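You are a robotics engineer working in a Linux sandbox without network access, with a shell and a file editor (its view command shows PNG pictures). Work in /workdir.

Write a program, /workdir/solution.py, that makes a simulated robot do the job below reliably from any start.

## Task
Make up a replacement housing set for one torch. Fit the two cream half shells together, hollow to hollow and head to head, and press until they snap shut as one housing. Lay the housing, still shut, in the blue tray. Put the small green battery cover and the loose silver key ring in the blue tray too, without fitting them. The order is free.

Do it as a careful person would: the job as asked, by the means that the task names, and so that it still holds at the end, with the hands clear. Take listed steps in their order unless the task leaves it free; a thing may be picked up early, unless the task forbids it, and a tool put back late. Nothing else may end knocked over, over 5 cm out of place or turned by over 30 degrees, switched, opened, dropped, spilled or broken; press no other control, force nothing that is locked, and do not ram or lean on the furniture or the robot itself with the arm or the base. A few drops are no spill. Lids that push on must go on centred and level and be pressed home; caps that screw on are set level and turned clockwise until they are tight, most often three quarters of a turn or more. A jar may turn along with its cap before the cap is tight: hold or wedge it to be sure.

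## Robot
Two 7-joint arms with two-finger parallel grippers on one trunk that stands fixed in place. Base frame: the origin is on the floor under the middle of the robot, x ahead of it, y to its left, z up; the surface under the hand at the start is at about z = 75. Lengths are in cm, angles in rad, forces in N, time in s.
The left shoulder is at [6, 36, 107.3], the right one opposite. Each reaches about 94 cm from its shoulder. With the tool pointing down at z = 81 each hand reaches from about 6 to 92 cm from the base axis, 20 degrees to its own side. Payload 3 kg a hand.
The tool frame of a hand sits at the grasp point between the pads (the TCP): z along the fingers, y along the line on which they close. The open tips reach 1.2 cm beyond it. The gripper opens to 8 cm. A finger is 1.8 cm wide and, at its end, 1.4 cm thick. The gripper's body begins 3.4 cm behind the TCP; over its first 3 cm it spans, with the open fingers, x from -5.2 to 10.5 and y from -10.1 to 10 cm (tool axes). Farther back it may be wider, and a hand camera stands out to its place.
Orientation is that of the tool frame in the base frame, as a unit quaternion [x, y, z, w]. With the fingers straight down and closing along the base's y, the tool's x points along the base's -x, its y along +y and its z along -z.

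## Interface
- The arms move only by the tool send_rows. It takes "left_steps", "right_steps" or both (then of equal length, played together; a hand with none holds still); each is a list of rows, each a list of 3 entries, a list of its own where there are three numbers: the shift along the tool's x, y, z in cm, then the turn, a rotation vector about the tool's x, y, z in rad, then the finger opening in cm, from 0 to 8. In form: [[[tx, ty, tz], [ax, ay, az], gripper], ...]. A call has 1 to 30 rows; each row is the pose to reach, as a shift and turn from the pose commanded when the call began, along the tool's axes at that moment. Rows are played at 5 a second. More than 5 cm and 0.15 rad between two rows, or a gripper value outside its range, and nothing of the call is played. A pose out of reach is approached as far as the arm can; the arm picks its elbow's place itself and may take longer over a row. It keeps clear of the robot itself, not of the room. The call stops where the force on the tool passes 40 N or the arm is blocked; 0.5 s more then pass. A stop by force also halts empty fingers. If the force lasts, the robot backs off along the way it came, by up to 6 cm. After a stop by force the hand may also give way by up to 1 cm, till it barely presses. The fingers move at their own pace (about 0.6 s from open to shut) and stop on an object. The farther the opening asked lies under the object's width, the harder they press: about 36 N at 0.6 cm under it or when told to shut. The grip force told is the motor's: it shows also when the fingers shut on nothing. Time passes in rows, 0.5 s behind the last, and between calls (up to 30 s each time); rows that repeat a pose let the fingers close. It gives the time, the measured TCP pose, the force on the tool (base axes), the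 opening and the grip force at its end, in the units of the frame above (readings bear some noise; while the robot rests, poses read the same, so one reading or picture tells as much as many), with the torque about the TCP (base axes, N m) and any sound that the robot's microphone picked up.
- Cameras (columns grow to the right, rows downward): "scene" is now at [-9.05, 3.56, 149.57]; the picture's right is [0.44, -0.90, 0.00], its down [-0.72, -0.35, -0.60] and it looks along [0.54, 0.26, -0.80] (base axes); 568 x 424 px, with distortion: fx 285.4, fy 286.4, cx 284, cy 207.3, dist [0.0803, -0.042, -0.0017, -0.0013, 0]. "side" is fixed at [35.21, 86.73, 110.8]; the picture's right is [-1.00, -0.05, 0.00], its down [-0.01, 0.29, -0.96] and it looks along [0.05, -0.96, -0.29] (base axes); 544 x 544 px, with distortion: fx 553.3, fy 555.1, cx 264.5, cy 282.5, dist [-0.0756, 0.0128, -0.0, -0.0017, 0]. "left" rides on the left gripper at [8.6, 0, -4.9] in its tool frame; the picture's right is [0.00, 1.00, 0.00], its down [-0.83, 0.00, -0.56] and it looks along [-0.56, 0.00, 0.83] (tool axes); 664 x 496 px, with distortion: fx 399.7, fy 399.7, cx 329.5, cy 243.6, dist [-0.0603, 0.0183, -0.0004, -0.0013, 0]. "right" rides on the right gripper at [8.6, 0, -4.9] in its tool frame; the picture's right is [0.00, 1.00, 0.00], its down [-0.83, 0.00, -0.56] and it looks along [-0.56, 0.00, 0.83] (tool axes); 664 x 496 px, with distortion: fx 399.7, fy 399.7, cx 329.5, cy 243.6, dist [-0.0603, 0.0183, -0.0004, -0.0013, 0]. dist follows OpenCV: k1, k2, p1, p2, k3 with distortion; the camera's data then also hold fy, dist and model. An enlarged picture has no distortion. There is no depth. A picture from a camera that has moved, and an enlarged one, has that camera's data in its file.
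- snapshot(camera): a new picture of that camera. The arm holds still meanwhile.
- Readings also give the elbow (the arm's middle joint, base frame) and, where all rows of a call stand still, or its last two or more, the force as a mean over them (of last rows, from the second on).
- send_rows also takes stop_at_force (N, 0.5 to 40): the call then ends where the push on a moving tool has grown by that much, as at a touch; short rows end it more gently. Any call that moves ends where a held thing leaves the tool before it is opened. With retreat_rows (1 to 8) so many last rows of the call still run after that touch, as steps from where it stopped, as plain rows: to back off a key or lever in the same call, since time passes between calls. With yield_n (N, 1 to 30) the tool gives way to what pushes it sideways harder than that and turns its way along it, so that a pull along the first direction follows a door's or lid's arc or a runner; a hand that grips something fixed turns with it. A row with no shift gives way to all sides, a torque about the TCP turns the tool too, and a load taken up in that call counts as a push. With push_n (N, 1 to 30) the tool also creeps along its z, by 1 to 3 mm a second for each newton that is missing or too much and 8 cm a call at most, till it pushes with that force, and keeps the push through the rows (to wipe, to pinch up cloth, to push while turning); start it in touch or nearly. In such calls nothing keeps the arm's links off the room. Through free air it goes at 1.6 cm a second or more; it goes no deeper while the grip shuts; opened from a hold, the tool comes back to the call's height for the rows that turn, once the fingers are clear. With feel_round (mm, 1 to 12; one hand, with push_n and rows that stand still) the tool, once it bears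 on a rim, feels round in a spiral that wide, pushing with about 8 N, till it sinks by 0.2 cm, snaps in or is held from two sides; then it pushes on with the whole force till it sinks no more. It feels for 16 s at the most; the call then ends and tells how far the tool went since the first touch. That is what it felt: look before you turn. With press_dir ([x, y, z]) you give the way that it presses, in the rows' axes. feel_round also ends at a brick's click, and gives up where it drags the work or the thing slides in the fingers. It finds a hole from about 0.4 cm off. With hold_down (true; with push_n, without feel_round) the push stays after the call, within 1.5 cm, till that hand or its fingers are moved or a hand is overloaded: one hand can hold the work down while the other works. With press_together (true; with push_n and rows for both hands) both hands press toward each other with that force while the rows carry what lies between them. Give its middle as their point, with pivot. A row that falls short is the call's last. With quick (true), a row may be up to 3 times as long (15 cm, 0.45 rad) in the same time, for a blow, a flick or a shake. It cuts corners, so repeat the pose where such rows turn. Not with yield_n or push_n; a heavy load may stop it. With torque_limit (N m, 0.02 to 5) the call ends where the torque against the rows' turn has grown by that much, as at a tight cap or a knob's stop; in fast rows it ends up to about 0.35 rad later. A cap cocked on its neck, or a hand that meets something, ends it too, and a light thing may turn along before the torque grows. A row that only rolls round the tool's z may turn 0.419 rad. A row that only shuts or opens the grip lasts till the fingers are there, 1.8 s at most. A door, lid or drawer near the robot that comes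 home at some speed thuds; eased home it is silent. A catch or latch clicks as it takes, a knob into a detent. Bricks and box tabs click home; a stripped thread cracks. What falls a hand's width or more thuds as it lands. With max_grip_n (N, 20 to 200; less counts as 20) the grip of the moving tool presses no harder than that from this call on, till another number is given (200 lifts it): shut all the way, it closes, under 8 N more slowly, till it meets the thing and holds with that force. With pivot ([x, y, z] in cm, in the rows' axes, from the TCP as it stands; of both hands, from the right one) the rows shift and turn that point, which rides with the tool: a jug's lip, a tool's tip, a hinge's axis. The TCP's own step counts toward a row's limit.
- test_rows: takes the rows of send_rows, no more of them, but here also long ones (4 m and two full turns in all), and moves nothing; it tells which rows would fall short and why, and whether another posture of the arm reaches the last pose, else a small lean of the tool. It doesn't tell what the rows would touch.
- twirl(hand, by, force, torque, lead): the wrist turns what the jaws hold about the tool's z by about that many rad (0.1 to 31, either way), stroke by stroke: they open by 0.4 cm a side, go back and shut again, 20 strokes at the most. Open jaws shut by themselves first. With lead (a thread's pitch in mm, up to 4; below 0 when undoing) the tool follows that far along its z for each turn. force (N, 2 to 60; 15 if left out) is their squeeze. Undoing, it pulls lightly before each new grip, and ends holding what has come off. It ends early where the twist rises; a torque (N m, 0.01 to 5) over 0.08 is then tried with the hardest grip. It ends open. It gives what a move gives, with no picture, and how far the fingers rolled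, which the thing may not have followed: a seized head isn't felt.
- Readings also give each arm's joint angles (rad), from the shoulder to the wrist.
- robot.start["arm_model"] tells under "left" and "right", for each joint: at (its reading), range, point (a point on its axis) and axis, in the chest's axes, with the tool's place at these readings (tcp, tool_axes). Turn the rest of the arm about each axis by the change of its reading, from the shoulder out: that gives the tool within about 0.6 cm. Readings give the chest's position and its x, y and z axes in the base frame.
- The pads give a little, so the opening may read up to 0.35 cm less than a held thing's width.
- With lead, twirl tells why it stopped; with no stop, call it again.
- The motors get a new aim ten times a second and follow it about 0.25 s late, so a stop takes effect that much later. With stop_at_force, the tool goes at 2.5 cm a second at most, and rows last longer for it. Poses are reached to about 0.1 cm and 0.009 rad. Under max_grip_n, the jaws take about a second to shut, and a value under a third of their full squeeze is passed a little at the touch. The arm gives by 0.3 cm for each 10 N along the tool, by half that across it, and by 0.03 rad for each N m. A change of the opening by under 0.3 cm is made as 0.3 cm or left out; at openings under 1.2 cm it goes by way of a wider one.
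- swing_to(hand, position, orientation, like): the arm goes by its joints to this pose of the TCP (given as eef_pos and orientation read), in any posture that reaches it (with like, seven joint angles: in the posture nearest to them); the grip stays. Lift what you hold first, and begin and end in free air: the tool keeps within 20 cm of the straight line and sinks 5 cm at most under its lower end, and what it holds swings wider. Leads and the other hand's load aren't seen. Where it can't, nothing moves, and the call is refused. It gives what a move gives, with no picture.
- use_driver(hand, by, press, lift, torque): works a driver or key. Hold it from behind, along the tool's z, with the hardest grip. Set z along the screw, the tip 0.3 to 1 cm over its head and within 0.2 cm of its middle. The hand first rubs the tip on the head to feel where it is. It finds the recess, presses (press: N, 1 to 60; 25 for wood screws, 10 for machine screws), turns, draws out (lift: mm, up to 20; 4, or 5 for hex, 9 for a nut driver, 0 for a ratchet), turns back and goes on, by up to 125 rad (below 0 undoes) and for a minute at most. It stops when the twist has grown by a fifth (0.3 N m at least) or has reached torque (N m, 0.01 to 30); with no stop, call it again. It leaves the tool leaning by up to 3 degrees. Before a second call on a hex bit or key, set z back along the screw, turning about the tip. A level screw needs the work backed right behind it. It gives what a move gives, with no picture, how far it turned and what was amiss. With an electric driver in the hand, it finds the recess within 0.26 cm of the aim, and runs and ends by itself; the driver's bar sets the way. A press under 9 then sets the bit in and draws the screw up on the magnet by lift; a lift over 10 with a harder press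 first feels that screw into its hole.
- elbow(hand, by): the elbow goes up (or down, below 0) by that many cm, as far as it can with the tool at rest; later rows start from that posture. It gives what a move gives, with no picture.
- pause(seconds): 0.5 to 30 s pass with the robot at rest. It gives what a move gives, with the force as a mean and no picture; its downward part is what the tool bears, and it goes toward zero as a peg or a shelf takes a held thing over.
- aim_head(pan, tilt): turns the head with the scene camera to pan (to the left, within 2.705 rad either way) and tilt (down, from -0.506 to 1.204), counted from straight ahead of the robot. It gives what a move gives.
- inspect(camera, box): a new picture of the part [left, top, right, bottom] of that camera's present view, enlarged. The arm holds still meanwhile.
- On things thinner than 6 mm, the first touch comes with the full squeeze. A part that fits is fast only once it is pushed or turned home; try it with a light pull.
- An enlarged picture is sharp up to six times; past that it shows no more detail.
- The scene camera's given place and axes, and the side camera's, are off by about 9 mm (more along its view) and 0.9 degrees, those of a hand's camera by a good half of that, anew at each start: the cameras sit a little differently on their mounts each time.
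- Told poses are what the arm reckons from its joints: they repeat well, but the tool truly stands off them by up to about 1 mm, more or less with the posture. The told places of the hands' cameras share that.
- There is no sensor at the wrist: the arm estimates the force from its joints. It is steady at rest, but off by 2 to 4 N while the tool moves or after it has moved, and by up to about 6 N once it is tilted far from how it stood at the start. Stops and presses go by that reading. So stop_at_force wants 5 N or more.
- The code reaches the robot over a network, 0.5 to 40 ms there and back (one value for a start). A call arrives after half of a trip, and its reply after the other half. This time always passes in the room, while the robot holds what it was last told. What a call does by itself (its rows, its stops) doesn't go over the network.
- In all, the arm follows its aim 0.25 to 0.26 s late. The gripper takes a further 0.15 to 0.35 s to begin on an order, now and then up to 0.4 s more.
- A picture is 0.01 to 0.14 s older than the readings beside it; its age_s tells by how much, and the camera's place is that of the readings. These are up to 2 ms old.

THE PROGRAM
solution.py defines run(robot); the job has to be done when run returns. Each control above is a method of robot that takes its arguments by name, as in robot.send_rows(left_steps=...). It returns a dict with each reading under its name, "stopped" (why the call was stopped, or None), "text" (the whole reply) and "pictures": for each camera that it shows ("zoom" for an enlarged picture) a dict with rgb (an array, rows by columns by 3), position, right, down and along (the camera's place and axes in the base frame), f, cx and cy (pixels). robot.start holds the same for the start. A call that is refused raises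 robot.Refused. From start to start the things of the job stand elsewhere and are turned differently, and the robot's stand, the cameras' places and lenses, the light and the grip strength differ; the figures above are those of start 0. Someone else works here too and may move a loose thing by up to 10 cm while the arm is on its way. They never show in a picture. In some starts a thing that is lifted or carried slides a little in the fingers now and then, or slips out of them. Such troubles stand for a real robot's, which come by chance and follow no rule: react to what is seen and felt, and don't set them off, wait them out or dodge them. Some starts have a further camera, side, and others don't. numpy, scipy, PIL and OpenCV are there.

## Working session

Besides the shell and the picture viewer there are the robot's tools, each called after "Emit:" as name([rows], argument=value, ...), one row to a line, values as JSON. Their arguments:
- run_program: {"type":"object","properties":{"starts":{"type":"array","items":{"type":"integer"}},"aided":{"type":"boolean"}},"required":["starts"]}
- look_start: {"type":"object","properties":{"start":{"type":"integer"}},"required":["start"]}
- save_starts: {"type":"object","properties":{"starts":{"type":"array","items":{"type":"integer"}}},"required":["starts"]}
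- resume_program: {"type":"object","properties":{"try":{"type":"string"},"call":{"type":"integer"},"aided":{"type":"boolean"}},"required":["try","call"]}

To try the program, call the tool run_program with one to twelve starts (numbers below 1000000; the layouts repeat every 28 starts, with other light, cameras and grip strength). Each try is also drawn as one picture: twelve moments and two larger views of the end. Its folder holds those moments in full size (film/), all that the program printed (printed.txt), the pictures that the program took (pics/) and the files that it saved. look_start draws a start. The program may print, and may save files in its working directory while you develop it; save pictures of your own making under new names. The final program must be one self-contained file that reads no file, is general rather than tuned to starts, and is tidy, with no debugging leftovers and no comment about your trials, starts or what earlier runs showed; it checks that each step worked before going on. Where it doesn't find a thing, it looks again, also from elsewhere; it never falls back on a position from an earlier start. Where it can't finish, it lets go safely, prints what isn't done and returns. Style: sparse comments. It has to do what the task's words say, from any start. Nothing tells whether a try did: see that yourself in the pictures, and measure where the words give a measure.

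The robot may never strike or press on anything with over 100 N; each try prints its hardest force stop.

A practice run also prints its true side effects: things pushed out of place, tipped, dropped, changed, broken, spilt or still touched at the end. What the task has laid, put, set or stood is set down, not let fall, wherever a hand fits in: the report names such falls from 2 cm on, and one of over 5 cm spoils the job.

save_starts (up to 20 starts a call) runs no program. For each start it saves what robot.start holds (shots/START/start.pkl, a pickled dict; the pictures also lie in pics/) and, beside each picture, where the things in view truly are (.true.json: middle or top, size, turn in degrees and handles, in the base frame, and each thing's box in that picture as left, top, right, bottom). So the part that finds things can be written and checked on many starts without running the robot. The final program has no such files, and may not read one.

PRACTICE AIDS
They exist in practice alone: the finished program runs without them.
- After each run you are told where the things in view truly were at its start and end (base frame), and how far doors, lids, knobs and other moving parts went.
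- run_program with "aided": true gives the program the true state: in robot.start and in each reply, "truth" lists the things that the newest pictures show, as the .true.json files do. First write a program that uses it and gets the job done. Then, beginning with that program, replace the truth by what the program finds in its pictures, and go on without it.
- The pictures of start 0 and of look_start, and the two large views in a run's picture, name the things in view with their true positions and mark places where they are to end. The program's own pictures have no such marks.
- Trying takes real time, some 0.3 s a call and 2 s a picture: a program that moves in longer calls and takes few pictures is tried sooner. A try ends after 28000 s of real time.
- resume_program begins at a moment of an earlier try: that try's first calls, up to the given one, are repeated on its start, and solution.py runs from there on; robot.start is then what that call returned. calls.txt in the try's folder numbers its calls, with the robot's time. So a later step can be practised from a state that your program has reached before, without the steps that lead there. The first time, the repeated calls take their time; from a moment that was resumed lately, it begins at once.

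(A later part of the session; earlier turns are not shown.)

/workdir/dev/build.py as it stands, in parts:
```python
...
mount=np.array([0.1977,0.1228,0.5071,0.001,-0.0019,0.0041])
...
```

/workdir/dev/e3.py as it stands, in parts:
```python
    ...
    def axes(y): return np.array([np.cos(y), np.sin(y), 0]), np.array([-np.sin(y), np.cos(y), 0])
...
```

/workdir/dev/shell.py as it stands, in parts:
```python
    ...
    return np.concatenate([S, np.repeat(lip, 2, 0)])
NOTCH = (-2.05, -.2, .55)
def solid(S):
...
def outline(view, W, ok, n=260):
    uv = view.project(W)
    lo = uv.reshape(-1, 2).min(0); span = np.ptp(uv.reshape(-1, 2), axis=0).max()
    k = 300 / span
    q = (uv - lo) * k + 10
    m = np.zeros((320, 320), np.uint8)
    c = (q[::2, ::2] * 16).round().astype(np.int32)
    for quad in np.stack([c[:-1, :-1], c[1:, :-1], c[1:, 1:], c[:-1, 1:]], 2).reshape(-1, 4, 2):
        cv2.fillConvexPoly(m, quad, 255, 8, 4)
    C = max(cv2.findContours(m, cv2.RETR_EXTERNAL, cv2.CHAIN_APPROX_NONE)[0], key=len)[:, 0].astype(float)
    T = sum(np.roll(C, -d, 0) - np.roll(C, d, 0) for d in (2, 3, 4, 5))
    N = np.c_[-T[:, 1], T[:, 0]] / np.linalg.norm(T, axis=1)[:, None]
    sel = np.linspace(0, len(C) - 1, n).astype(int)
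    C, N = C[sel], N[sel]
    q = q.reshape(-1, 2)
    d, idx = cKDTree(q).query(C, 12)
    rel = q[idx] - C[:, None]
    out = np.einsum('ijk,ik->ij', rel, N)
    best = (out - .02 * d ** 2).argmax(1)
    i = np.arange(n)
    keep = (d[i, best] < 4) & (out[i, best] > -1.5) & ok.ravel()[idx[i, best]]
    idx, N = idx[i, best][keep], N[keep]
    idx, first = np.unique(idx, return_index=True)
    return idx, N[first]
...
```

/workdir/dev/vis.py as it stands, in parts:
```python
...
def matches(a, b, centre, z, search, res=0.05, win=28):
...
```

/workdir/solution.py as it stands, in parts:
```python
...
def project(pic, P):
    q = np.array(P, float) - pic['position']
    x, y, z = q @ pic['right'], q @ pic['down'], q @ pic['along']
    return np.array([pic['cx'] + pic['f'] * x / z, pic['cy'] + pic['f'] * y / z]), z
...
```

View /workdir/dev/m.png

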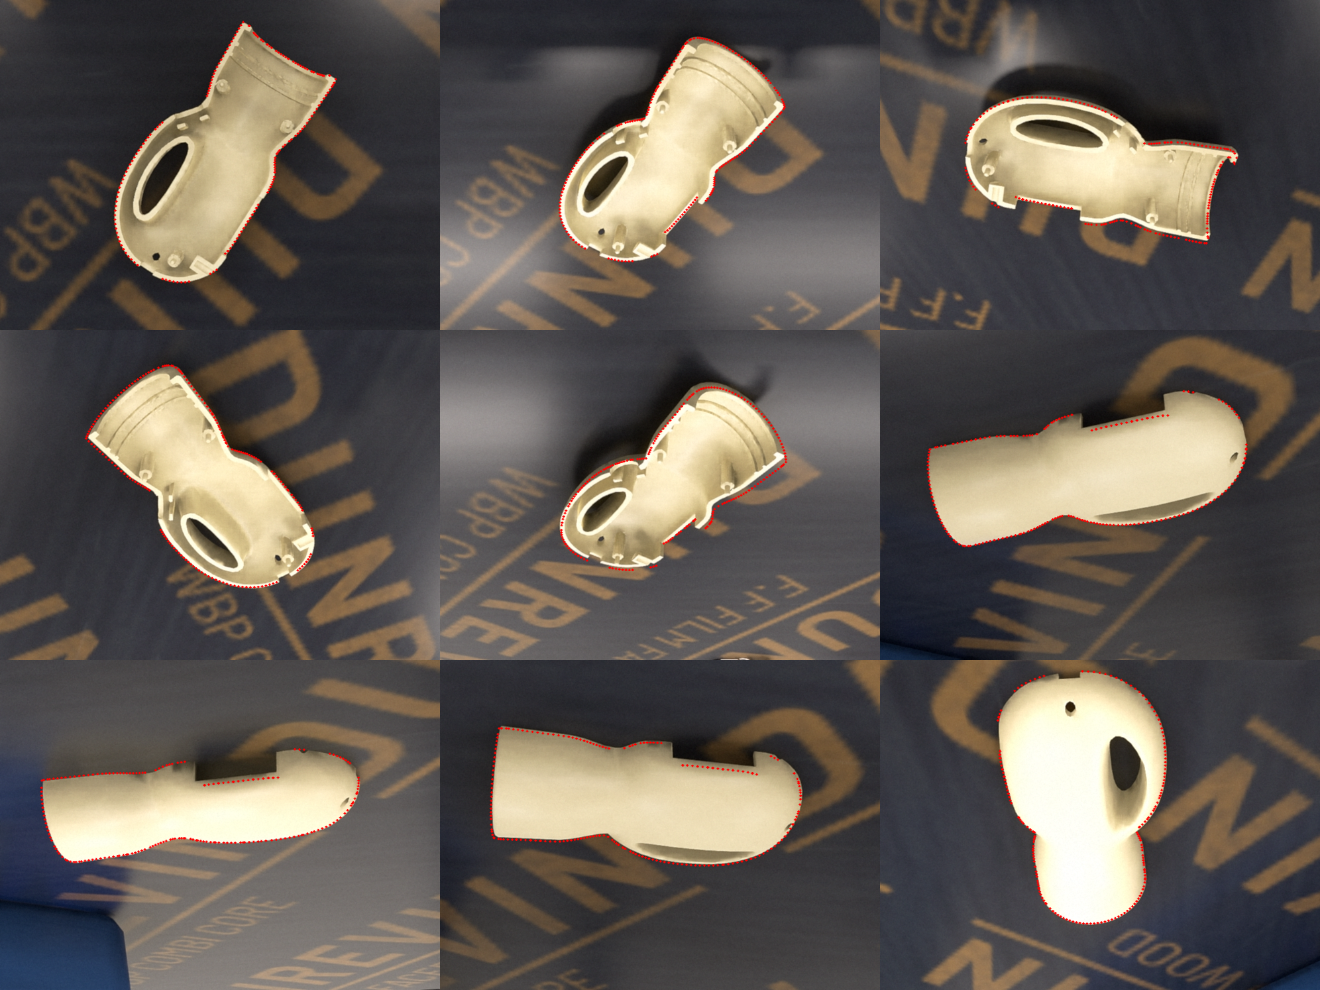

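```bash
cd /workdir; sed -i 's/NOTCH = (-2.05, -.2, .55)/NOTCH = (-2.0, -.15, .43)/' dev/shell.py; python3 dev/build.py; mkdir -p src; python3 - <<'E'
import numpy as np
r=np.load('/workdir/dev/r.npy')
rows=',\n'.join('    ['+', '.join(str(int(round(v*100))) for v in row)+']' for row in r)
open('/workdir/src/a_model.py','w').write('''"""Snap two torch half shells together; lay housing, battery cover and key ring in the blue tray."""
import itertools

import cv2
import numpy as np
from scipy.interpolate import CubicSpline
from scipy.optimize import least_squares
from scipy.spatial import cKDTree
from scipy.spatial.transform import Rotation as Rot

UP = np.array([0.0, 0.0, 1.0])
CAM_AT = np.array([8.6, 0.0, -4.9])
CAM_ALONG = np.array([-0.5625, 0.0, 0.8268])
OVERHEAD = 0.597  # lean of the tool that points its camera straight down
TIP = 1.23
SHOULDER = {'right': np.array([6.0, -36.0]), 'left': np.array([6.0, 36.0])}

# Outside of a half shell (x to the head, y to the handle, parting plane z = 0):
# radii in 0.1 mm, ring by ring from the tail, each ring from the handle side over the back.
TAIL_ANGLES = np.radians([2, 15, 30, 45, 60, 75, 90])
STATIONS = [-1.7, -1.3, -0.9, -0.5, -0.15, 0.15, 0.4, 0.6, 0.8, 1.0, 1.25, 1.5, 1.8, 2.2, 2.6, 2.95, 3.13]
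RADII = np.array([
'''+rows+''']) / 100
HATCH = (-2.0, -0.15, 0.43)  # battery opening: from x, to x, height


def shell_surface():
    rings, spokes = RADII.shape
    u = np.linspace(0, rings - 1, 4 * rings - 3)
    a = np.linspace(0, np.pi, 4 * spokes - 3)
    r = CubicSpline(np.arange(rings), RADII)(u)
    r = CubicSpline(np.linspace(0, np.pi, spokes), r, axis=1)(a)
    polar = np.interp(u, np.arange(len(TAIL_ANGLES)), TAIL_ANGLES)[:, None]
    x = np.interp(u, len(TAIL_ANGLES) - 1 + np.arange(len(STATIONS)), STATIONS)[:, None]
    out = np.stack(np.broadcast_arrays(-np.cos(polar), np.sin(polar) * np.cos(a), np.sin(polar) * np.sin(a)), -1)
    mesh = np.stack(np.broadcast_arrays(x, -0.15 + 0 * a, 0.0), -1) + out * r[..., None]
    for ring in mesh:
        if HATCH[0] < ring[-1, 0] < HATCH[1]:
            k = np.flatnonzero((ring[:, 1] < -0.5) & (ring[:, 2] < HATCH[2]))[0]
            ring[k:] = ring[k] + (ring[k - 1] - ring[k]) * (HATCH[2] - ring[k, 2]) / (ring[k - 1, 2] - ring[k, 2])
    lip = mesh[-1:] - 0.17 * out[-1:]
    return np.concatenate([mesh, lip, lip])


def away_from_notches(points):
    x, y, z = points[..., 0], points[..., 1], abs(points[..., 2])
    hatch = (np.minimum(abs(x - HATCH[0]), abs(x - HATCH[1])) < 0.15) & (y < -0.5) & (z < 0.5)
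    eyelet = (x < -2.9) & (abs(y + 0.1) < 0.28) & (z < 0.22)
    button = (x > 0.1) & (x < 1.0) & (y > 0.4) & (z < 0.35)
    screw = (x > -2.8) & (x < -2.45) & (y < -0.5) & (z < 0.15)
    return ~(hatch | eyelet | button | screw)


UPPER = shell_surface()
LOWER = UPPER * [1, 1, -1]
HOUSING = np.concatenate([UPPER, LOWER[:, ::-1], UPPER[:, :1]], axis=1)

''')
E
cat > src/b_geom.py <<'E'

def turn(axes, angles):
    return Rot.from_euler(axes, angles).as_matrix()


def hand_down(yaw, lean=0.0):
    """Fingers down; at yaw 0 the camera is on the robot's side, and a lean lifts the camera."""
    return turn('z', yaw) @ np.diag([-1.0, 1.0, -1.0]) @ turn('y', lean)


def heading(v):
    return np.arctan2(v[1], v[0])


def along(yaw):
    return np.array([np.cos(yaw), np.sin(yaw), 0.0])


def wrap(a):
    return (a + np.pi) % (2 * np.pi) - np.pi


def at_height(p, z):
    return np.array([p[0], p[1], z], float)


def flat_distance(a, b):
    return np.linalg.norm(np.asarray(a)[..., :2] - np.asarray(b)[..., :2], axis=-1)


def angle_between(a, b):
    return Rot.from_matrix(a.T @ b).magnitude()


class View:
    """A picture with its camera; mount is the camera's shift and turn from its told place."""

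    def __init__(self, pic, mount):
        self.rgb = pic['rgb']
        self.told = np.array(pic['position'], float)
        u, _, vt = np.linalg.svd(np.array([pic['right'], pic['down'], pic['along']], float).T)
        self.told_axes = u @ vt
        self.K = np.array([[pic['f'], 0, pic['cx']], [0, pic.get('fy', pic['f']), pic['cy']], [0, 0, 1.0]])
        self.dist = np.array(pic.get('dist', np.zeros(5)), float)
        self.cream = cv2.GaussianBlur(self.rgb.astype(np.float32) @ np.float32([-0.45, 1.4, -0.5]), (0, 0), 1.0)
        self.remount(mount)

    def remount(self, mount):
        self.c = self.told + self.told_axes @ mount[:3]
        self.R = self.told_axes @ Rot.from_rotvec(mount[3:6]).as_matrix()

    def project(self, points):
        q = (np.asarray(points, float) - self.c) @ self.R
        z = np.maximum(q[..., 2], 1e-3)
        x, y = q[..., 0] / z, q[..., 1] / z
        k1, k2, p1, p2, k3 = self.dist
        r2 = np.minimum(x * x + y * y, 2.0)
        g = 1 + r2 * (k1 + r2 * (k2 + r2 * k3))
        u = x * g + 2 * p1 * x * y + p2 * (r2 + 2 * x * x)
        v = y * g + p1 * (r2 + 2 * y * y) + 2 * p2 * x * y
        return np.stack([self.K[0, 0] * u + self.K[0, 2], self.K[1, 1] * v + self.K[1, 2]], -1)

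    def on_plane(self, uv, z):
        uv = np.asarray(uv, float).reshape(-1, 1, 2)
        n = cv2.undistortPointsIter(uv, self.K, self.dist, None, None, (3, 20, 1e-6)).reshape(-1, 2)
        d = np.c_[n, np.ones(len(n))] @ self.R.T
        return self.c + d * ((z - self.c[2]) / np.minimum(d[:, 2], -1e-3))[:, None]

    def scale(self, point):
        return self.K[0, 0] / np.linalg.norm(point - self.c)

    def inside(self, uv, margin=2):
        h, w = self.rgb.shape[:2]
        return ((uv > margin) & (uv < [w - 1 - margin, h - 1 - margin])).all(-1)

    def sample(self, points, image):
        uv = self.project(points).astype(np.float32)
        return cv2.remap(image, uv[..., 0], uv[..., 1], cv2.INTER_LINEAR), self.inside(uv)

    def fingers(self):
        h, w = self.rgb.shape[:2]
        v, u = np.mgrid[:h, :w]
        x, y = (u - self.K[0, 2]) / self.K[0, 0], (v - self.K[1, 2]) / self.K[1, 1]
        return (y > 0.27) & (abs(x) > 0.34)


def plane_grid(centre, half, step, z):
    a = np.arange(-half, half + step / 2, step)
    x, y = np.meshgrid(centre[0] + a, centre[1] + a, indexing='ij')
    return np.dstack([x, y, np.full_like(x, z)])


def grow(mask, radius):
    disc = cv2.getStructuringElement(cv2.MORPH_ELLIPSE, (2 * radius + 1,) * 2)
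    return cv2.dilate(mask.astype(np.uint8), disc) > 0


def bench_print(view):
    """The bench's lettering, free of gloss, and a mask of what is not bench."""
    f = view.rgb.astype(np.float32)
    r, g, b = f[..., 0], f[..., 1], f[..., 2]
    other = (f.min(2) > 150) | (g > 175) | (g - r > 22) | (b - r > 50) | (r - g > 90) | view.fingers()
    return r - b, grow(other, 3).astype(np.float32)


def match_print(a, b, centre, z, search, step=0.07, win=20):
    grid = plane_grid(centre, 18, step, z)
    maps = []
    for view in (a, b):
        ink, other = bench_print(view)
        image, seen = view.sample(grid, ink)
        image = cv2.GaussianBlur(image, (0, 0), 1.0)
        near = np.linalg.norm(grid - view.c, axis=2) < 45
        maps.append((image - cv2.GaussianBlur(image, (0, 0), 7), seen & near & (view.sample(grid, other)[0] < 0.01)))
    (first, free_a), (second, free_b) = maps
    s = int(search / step)
    e = win + s + 1
    usable = np.zeros(first.shape, np.uint8)
    usable[e:-e, e:-e] = cv2.erode((free_a & free_b).astype(np.uint8), np.ones((2 * win + 1,) * 2))[e:-e, e:-e]
    corners = cv2.goodFeaturesToTrack(first, 80, 0.05, 16, mask=usable, blockSize=15)
    found = []
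    for x, y in [] if corners is None else corners.reshape(-1, 2).astype(int):
        m = cv2.matchTemplate(second[y - win - s:y + win + s + 1, x - win - s:x + win + s + 1],
                              first[y - win:y + win + 1, x - win:x + win + 1], cv2.TM_CCOEFF_NORMED)
        _, top, _, (i, j) = cv2.minMaxLoc(m)
        if top < 0.8 or not (0 < i < 2 * s and 0 < j < 2 * s):
            continue
        n = m[j - 1:j + 2, i - 1:i + 2].astype(float)
        mixed = (n[2, 2] + n[0, 0] - n[2, 0] - n[0, 2]) / 4
        bend = np.array([[n[2, 1] - 2 * top + n[0, 1], mixed], [mixed, n[1, 2] - 2 * top + n[1, 0]]])
        d = -np.linalg.pinv(bend) @ [(n[2, 1] - n[0, 1]) / 2, (n[1, 2] - n[1, 0]) / 2]
        if abs(d).max() < 1:
            shift = step * np.array([j - s + d[0], i - s + d[1], 0])
            found.append(np.r_[a.project(grid[y, x]), b.project(grid[y, x] + shift)])
    return np.array(found).reshape(-1, 4)


def calibrate(views, bench):
    """The mount and bench height at which all views of the lettering agree, and the number of matches."""
    guess = np.r_[np.zeros(6), bench]
    spread = np.array([0.5, 0.5, 0.5, 0.01, 0.01, 0.01, 0.3])
    x, count = guess, 0
    for search in (1.8, 0.35):
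        for view in views:
            view.remount(x)
        spots = [view.on_plane(view.K[:2, 2] - [0, 30], x[6])[0] for view in views]
        pairs = [(views[i], views[j], match_print(views[i], views[j], (spots[i] + spots[j]) / 2, x[6], search))
                 for i, j in itertools.combinations(range(len(views)), 2) if flat_distance(spots[i], spots[j]) < 24]
        pairs = [pair for pair in pairs if len(pair[2]) > 3]

        def misfit(x):
            for view in views:
                view.remount(x)
            gaps = [(a.on_plane(m[:, :2], x[6]) - b.on_plane(m[:, 2:], x[6]))[:, :2].ravel() for a, b, m in pairs]
            return np.concatenate(gaps + [0.02 * (x - guess) / spread])

        x = least_squares(misfit, x, loss='soft_l1', f_scale=0.02, x_scale=spread).x
        count = np.sum(abs(misfit(x)[:-7]) < 0.05) // 2
    return x[:6], x[6], count


def silhouette(view, mesh, count=240):
    """Vertices on the outline of a mesh in a view, with the outward normals in the picture."""
    uv = view.project(mesh)
    flat = uv.reshape(-1, 2)
    q = (uv - flat.min(0)) * 300 / np.ptp(flat, axis=0).max() + 10
    mask = np.zeros((320, 320), np.uint8)
    c = (q[::2, ::2] * 16).round().astype(np.int32)
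    for quad in np.stack([c[:-1, :-1], c[1:, :-1], c[1:, 1:], c[:-1, 1:]], 2).reshape(-1, 4, 2):
        cv2.fillConvexPoly(mask, quad, 255, 8, 4)
    border = max(cv2.findContours(mask, cv2.RETR_EXTERNAL, cv2.CHAIN_APPROX_NONE)[0], key=len)[:, 0].astype(float)
    tangent = sum(np.roll(border, -d, 0) - np.roll(border, d, 0) for d in (2, 3, 4, 5))
    normal = np.c_[-tangent[:, 1], tangent[:, 0]] / (np.linalg.norm(tangent, axis=1)[:, None] + 1e-9)
    pick = np.linspace(0, len(border) - 1, count).astype(int)
    border, normal, q = border[pick], normal[pick], q.reshape(-1, 2)
    distance, near = cKDTree(q).query(border, 12)
    outward = np.einsum('ijk,ik->ij', q[near] - border[:, None], normal)
    best = np.arange(count), (outward - 0.02 * distance ** 2).argmax(1)
    keep = (distance[best] < 4) & (outward[best] > -1.5)
    index, first = np.unique(near[best][keep], return_index=True)
    return index, normal[keep][first]


def rim(view, mesh):
    """As silhouette, for the rim of a shell that lies hollow up."""
    ids = np.arange(mesh[..., 0].size).reshape(mesh.shape[:2])[:-2]
    index = np.r_[ids[::-1, 0], ids[:, -1]]
    uv = view.project(mesh.reshape(-1, 3)[index])
    tangent = np.gradient(uv, axis=0)
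    normal = np.c_[-tangent[:, 1], tangent[:, 0]] / (np.linalg.norm(tangent, axis=1)[:, None] + 1e-9)
    return index, normal * np.sign(np.sum(normal * (uv - uv.mean(0))))


def find_edges(view, uv, normal, reach):
    """Offset along each normal to the steepest fall from cream, and the height of that fall."""
    s = np.arange(-int(reach) - 3, int(reach) + 4)
    lines = (uv[:, None] + s[None, :, None] * normal[:, None]).astype(np.float32)
    values = cv2.remap(view.cream, lines[..., 0], lines[..., 1], cv2.INTER_LINEAR, borderMode=cv2.BORDER_REPLICATE)
    fall, s = values[:, :-2] - values[:, 2:], s[1:-1]
    i, j = np.arange(len(fall)), (fall * np.exp(-0.5 * (s / (1.2 * reach)) ** 2))[:, 1:-1].argmax(1) + 1
    a, b, c = fall[i, j - 1], fall[i, j], fall[i, j + 1]
    return s[j] + np.clip(0.5 * (a - c) / np.minimum(a - 2 * b + c, -1e-3), -1, 1), b


class Pose:
    def __init__(self, R, t, score=0.0):
        self.R, self.t, self.score = R, np.array(t, float), score

    def place(self, points):
        return np.asarray(points, float) @ self.R.T + self.t

    def local(self, points):
        return (np.asarray(points, float) - self.t) @ self.R

    def __matmul__(self, other):
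        return Pose(self.R @ other.R, self.place(other.t), other.score)

    def inverse(self):
        return Pose(self.R.T, -self.R.T @ self.t)


def fit_pose(views, mesh, guess, spread, edge=silhouette, hidden=None, reaches=(0.4, 0.3, 0.2, 0.1, 0.06, 0.05)):
    """Draws the mesh's outline onto the pictures' edges; the score is the share of it that fits.

    spread: how far the guess may be off in x, y, z and about the part's own axes.
    """
    R, t, score = guess.R, guess.t, 0.0
    plain = away_from_notches(mesh).ravel()
    stiffness = np.diag((0.05 / np.array(spread, float)) ** 2)
    for reach in reaches:
        world = mesh @ R.T + t
        rows, offsets, strengths = [], [], []
        for view in views:
            index, normal = edge(view, world)
            points = world.reshape(-1, 3)[index]
            uv = view.project(points)
            use = plain[index] & view.inside(uv, 5)
            if hidden is not None:
                use &= ~hidden(view, points)
            if use.sum() < 30:
                continue
            points, uv, normal, scale = points[use], uv[use], normal[use], view.scale(t)
            offset, strength = find_edges(view, uv, normal, max(reach * scale, 1.5))
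            slope = np.stack([((view.project(points + 0.01 * a) - uv) * normal).sum(1) for a in np.eye(3)], 1)
            slope /= 0.01 * scale
            rows.append(np.c_[slope, np.cross(points - t, slope) @ R])
            offsets.append(offset / scale)
            strengths.append(strength)
        if not rows:
            return Pose(R, t)
        J, e, strength = np.vstack(rows), np.concatenate(offsets), np.concatenate(strengths)
        drift = np.r_[t - guess.t, Rot.from_matrix(guess.R.T @ R).as_rotvec()]
        x = np.zeros(6)
        for _ in range(5):
            w = np.clip(strength / 12, 0, 1) / (1 + ((e - J @ x) / (reach / 3)) ** 2)
            x = np.linalg.solve(J.T @ (J * w[:, None]) + stiffness, J.T @ (w * e) - stiffness @ drift)
        t, R = t + x[:3], R @ Rot.from_rotvec(x[3:]).as_matrix()
        score = np.mean((abs(e - J @ x) < 0.6 * reach) & (strength > 5))
    return Pose(R, t, score)

E
cat > src/c_arm.py <<'E'

class Arm:
    def __init__(self, robot, name):
        self.robot, self.name = robot, name
        self.mount = np.zeros(6)
        self.heard = ''
        self.read(robot.start)
        self.opening = min(self.gap, 8.0)

    def read(self, reply):
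        self.p = np.array(reply[self.name + '_eef_pos'], float)
        self.R = Rot.from_quat(reply[self.name + '_orientation']).as_matrix()
        self.gap = reply[self.name + '_finger_gap']
        self.force = np.array(reply[self.name + '_force'], float)
        self.wrist = reply[self.name + '_joint angles'][6]
        self.stopped = reply['stopped']
        self.heard += ' '.join(line for line in reply['text'].splitlines() if line.startswith('heard'))

    @property
    def pose(self):
        return Pose(self.R, self.p)

    def send(self, steps, **options):
        rows = [[np.asarray(d, float).tolist(), np.asarray(w, float).tolist(), float(self.opening)] for d, w in steps]
        self.read(self.robot.send_rows(**{self.name + '_steps': rows}, **options))

    def bearing(self, p):
        return heading(np.asarray(p)[:2] - SHOULDER[self.name])

    def twist(self, p, R):
        """How far from the middle of its range the wrist stands in this pose."""
        return wrap(heading(R[:, 1]) - np.pi / 2 - self.bearing(p) - 0.785)

    def path(self, p, R, step):
        """Poses along the straight line to a goal, turning the way that the wrist's range allows."""
        yaw0, yaw1 = heading(self.R[:, 1]), heading(R[:, 1])
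        sweep = wrap(yaw1 - yaw0)
        if abs(sweep) > 0.3:
            now = self.twist(self.p, self.R)
            now += 2 * np.pi * round((-self.wrist - 0.785 - now) / (2 * np.pi))
            sweep = self.twist(p, R) + self.bearing(p) - now - self.bearing(self.p)
        tilt = Rot.from_matrix(self.R.T @ turn('z', -sweep) @ R).as_rotvec()
        n = int(max(np.linalg.norm(p - self.p) / step, (abs(sweep) + np.linalg.norm(tilt)) / 0.135)) + 1
        return [(self.p + (p - self.p) * s, turn('z', sweep * s) @ self.R @ Rot.from_rotvec(tilt * s).as_matrix())
                for s in np.arange(1, n + 1) / n]

    def move(self, p, R=None, step=4.0, rest=0, **options):
        p, R = np.array(p, float), self.R if R is None else R
        for _ in range(8):
            path = self.path(p, R, step)
            part = [q for q in itertools.takewhile(lambda q: angle_between(self.R, q[1]) < 2.8, path[:30 - rest])]
            steps = [(self.R.T @ (q - self.p), Rot.from_matrix(self.R.T @ Q).as_rotvec()) for q, Q in part]
            self.send(steps + steps[-1:] * rest, **options)
            if self.stopped or len(part) == len(path):
                break
        return not self.stopped and np.linalg.norm(self.p - p) < 0.6 and angle_between(self.R, R) < 0.05

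    def settle(self, p, R, within=0.03):
        for _ in range(4):
            if self.stopped or (np.linalg.norm(self.p - p) < within and angle_between(self.R, R) < 0.008):
                break
            self.move(p, R, step=1.0, rest=1)

    def shift(self, d, step=1.0, rest=0, **options):
        n = min(int(np.linalg.norm(d) / step) + 1, 30 - rest)
        steps = [(self.R.T @ d * k / n, np.zeros(3)) for k in range(1, n + 1)]
        self.send(steps + steps[-1:] * rest, **options)

    def stay(self, rows, **options):
        self.send([(np.zeros(3), np.zeros(3))] * rows, **options)

    def jaws(self, opening, rows=4, **options):
        self.opening = opening
        self.stay(rows, **options)

    def aim(self, target, distance, yaw, lean=OVERHEAD):
        R = hand_down(yaw, lean)
        return target - R @ (distance * CAM_ALONG + CAM_AT), R

    def look(self):
        self.view = View(self.robot.snapshot(camera=self.name)['pictures'][self.name], self.mount)
        return self.view

    def zoom(self, target, half):
        lens = self.robot.start['pictures'][self.name]
        q = self.R.T @ (target - self.p) - CAM_AT
        depth = q @ CAM_ALONG
        middle = np.array([q[1], q @ np.cross(CAM_ALONG, [0, 1, 0])]) * lens['f'] / depth + [lens['cx'], lens['cy']]
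        size = np.array(lens['rgb'].shape[1::-1])
        span = np.minimum(half * lens['f'] / depth * size / size[1], size / 2)
        middle = np.clip(middle, span, size - span)
        box = np.r_[middle - span, middle + span].astype(int).tolist()
        return View(self.robot.inspect(camera=self.name, box=box)['pictures']['zoom'], self.mount)

E
cat > dev/hooks.py <<'E'

import pickle, time
np.set_printoptions(suppress=True, precision=3, linewidth=200)
def truth(r, name):
    for t in r.get('truth', []):
        if t['name'] == name and 'centre' in t: return t
class Spy:
    def __init__(s, robot): s.r = robot; s.start = robot.start; s.Refused = robot.Refused; s.truth = {}; s.note(robot.start)
    def note(s, r):
        for t in r.get('truth', []):
            if 'centre' in t: s.truth[t['name']] = t
        return r
    def __getattr__(s, n):
        return lambda **k: s.note(getattr(s.r, n)(**k))
def eul(R): return Rot.from_matrix(R).as_euler('ZYX', degrees=True).round(1)
E
cat > dev/e6.py <<'E'
SURVEY = [((44, -24), 33, 0.0, 0.6), ((60, -24), 30, 1.3, 0.45), ((58, -4), 30, 0.5, 0.15), ((44, 20), 38, 0.8, 0.35), ((42, -2), 30, 2.4, 0.6), ((46, -16), 18, 3.1, 0.1), ((46, -14), 17, 1.0, 0.0)]
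def run(robot):
    robot = Spy(robot)
    a = Arm(robot, 'right'); l = Arm(robot, 'left')
    l.move(l.p + [-12, 0, 0]); l.move([24, 52, 108])
    views = []
    for xy, d, yaw, lean in SURVEY:
        ok = a.move(*a.aim(at_height(xy, 75), d, yaw, lean), rest=3)
        if not ok: print('short', xy, a.p)
        views.append(a.look())
    t0 = time.time(); a.mount, bench, n = calibrate(views, 75.0); print('cal', a.mount, bench.round(3), n, round(time.time() - t0, 1))
    def guess(n, z):
        t = robot.truth[n]
        return Pose(turn('z', np.radians(t['yaw'])), at_height(t['centre'], z))
    mode = 'body' if int(robot.start['right_eef_pos'][0] * 100) % 2 else 'long'
    up = guess('mating upper half', bench)
    a.move(*a.aim(up.t, 15, 0.7), rest=3)
    v = a.zoom(up.t, 4); up = fit_pose([v], UPPER, guess('mating upper half', bench), [1, 1, .02, .002, .002, .3])
    print(mode, 'upper', up.t, eul(up.R), round(up.score, 2))
    lo = guess('lower shell', bench + 1.2)
    opts = [Pose(hand_down(y), [x, yy, TIP]) for x, yy, y in ([(-.7, .1, 0), (-.7, .1, np.pi)] if mode == 'body' else [(-.03, -.12, np.pi / 2), (-.03, -.12, -np.pi / 2)])]
    g = min(opts, key=lambda g: max(abs(a.twist(p.t, p.R @ g.R)) for p in (up, lo)))
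    T = up @ g
    a.opening = 4.6 if mode == 'body' else 7.6
    a.move(T.t + 3 * UP, T.R); a.move(T.t + .5 * UP, T.R, step=1.5); a.settle(T.t + .5 * UP, T.R)
    a.shift(-.8 * UP, step=.08, stop_at_force=5); print('table', a.p - T.t, a.force, bool(a.stopped))
    a.jaws(0, 6, max_grip_n=20); print('grip', a.p - T.t, a.force, a.gap)
    held = a.pose.inverse() @ up
    a.shift(2.2 * UP, step=.3, rest=2)
    def in_hand(held):
        w = a.pose @ held
        hid = lambda view, P: abs(a.pose.local(P)[:, 1]) > a.gap / 2 - .1
        f = fit_pose([a.zoom(w.t + .5 * UP, 3.2)], UPPER, w, [.3, .3, .3, .1, .05, .05], hidden=hid)
        d = w.inverse() @ f
        print('  in hand', a.gap, d.t, eul(d.R), round(f.score, 2))
        return a.pose.inverse() @ f
    held = in_hand(held)
    lo = guess('lower shell', bench + 1.2); lo.R = lo.R @ turn('YX', [-.044, -.056])
    T = lo @ held.inverse()
    a.move(at_height(T.t, a.p[2] + .3) - 4 * T.R[:, 0] + (0 if mode == 'long' else 2.5) * UP, T.R, step=2.5, rest=3)
    v = a.zoom(lo.t, 3.6)
    lo = guess('lower shell', bench + 1.2); lo.R = lo.R @ turn('YX', [-.044, -.056])
    lo = fit_pose([v], LOWER, lo, [1, 1, .03, .01, .005, .3], edge=rim)
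    print('lower', lo.t, eul(lo.R), round(lo.score, 2), robot.truth['lower shell']['centre'], robot.truth['lower shell']['yaw'])
    held = in_hand(held)
    T = lo @ held.inverse()
    a.move(T.t + 1.0 * UP, T.R, step=1.5); a.move(T.t + .5 * UP, T.R, step=1.5); a.settle(T.t + .5 * UP, T.R)
    def say(tag):
        a.zoom(a.p - UP, 3.2)
        L, U = robot.truth['lower shell'], robot.truth['mating upper half']
        print(' ', tag, lo.R.T @ (a.p - T.t), a.force, a.gap, (lo.R.T @ (np.array(U['centre']) - L['centre'])).round(2), U['yaw'] - L['yaw'], U['tilt'], L['tilt'], a.heard, (a.stopped or '')[30:70])
    say('over')
    a.shift(-.8 * UP, step=.06, stop_at_force=5); say('touch')
    for f in (10, 20, 25, 30):
        a.stay(8, push_n=f, max_grip_n=20 if f < 15 else 200); say(f'push{f}')
        if 'snap' in a.heard: break
    a.shift(1.5 * UP, step=.3); say('lift')
E
cat src/[abc]_*.py dev/hooks.py dev/e6.py > solution.py; python3 - <<'E'
import pickle
for i in (0,3,4,5,6,7,8,12,13,14,15,16,24):
    s=pickle.load(open(f'/workdir/shots/{i}/start.pkl','rb')); print(i,'body' if int(s['right_eef_pos'][0]*100)%2 else 'long',end='; ')
E
```

```text
10 8666 0.0027 0.0076 0.015 end 0.0031
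11 8686 0.0027 0.0077 0.015 end 0.003
[-3.205 -1.484  0.   ] [3.13  1.7   1.315]
0 long; 3 long; 4 body; 5 long; 6 long; 7 body; 8 long; 12 long; 13 body; 14 long; 15 body; 16 body; 24 body; 
```

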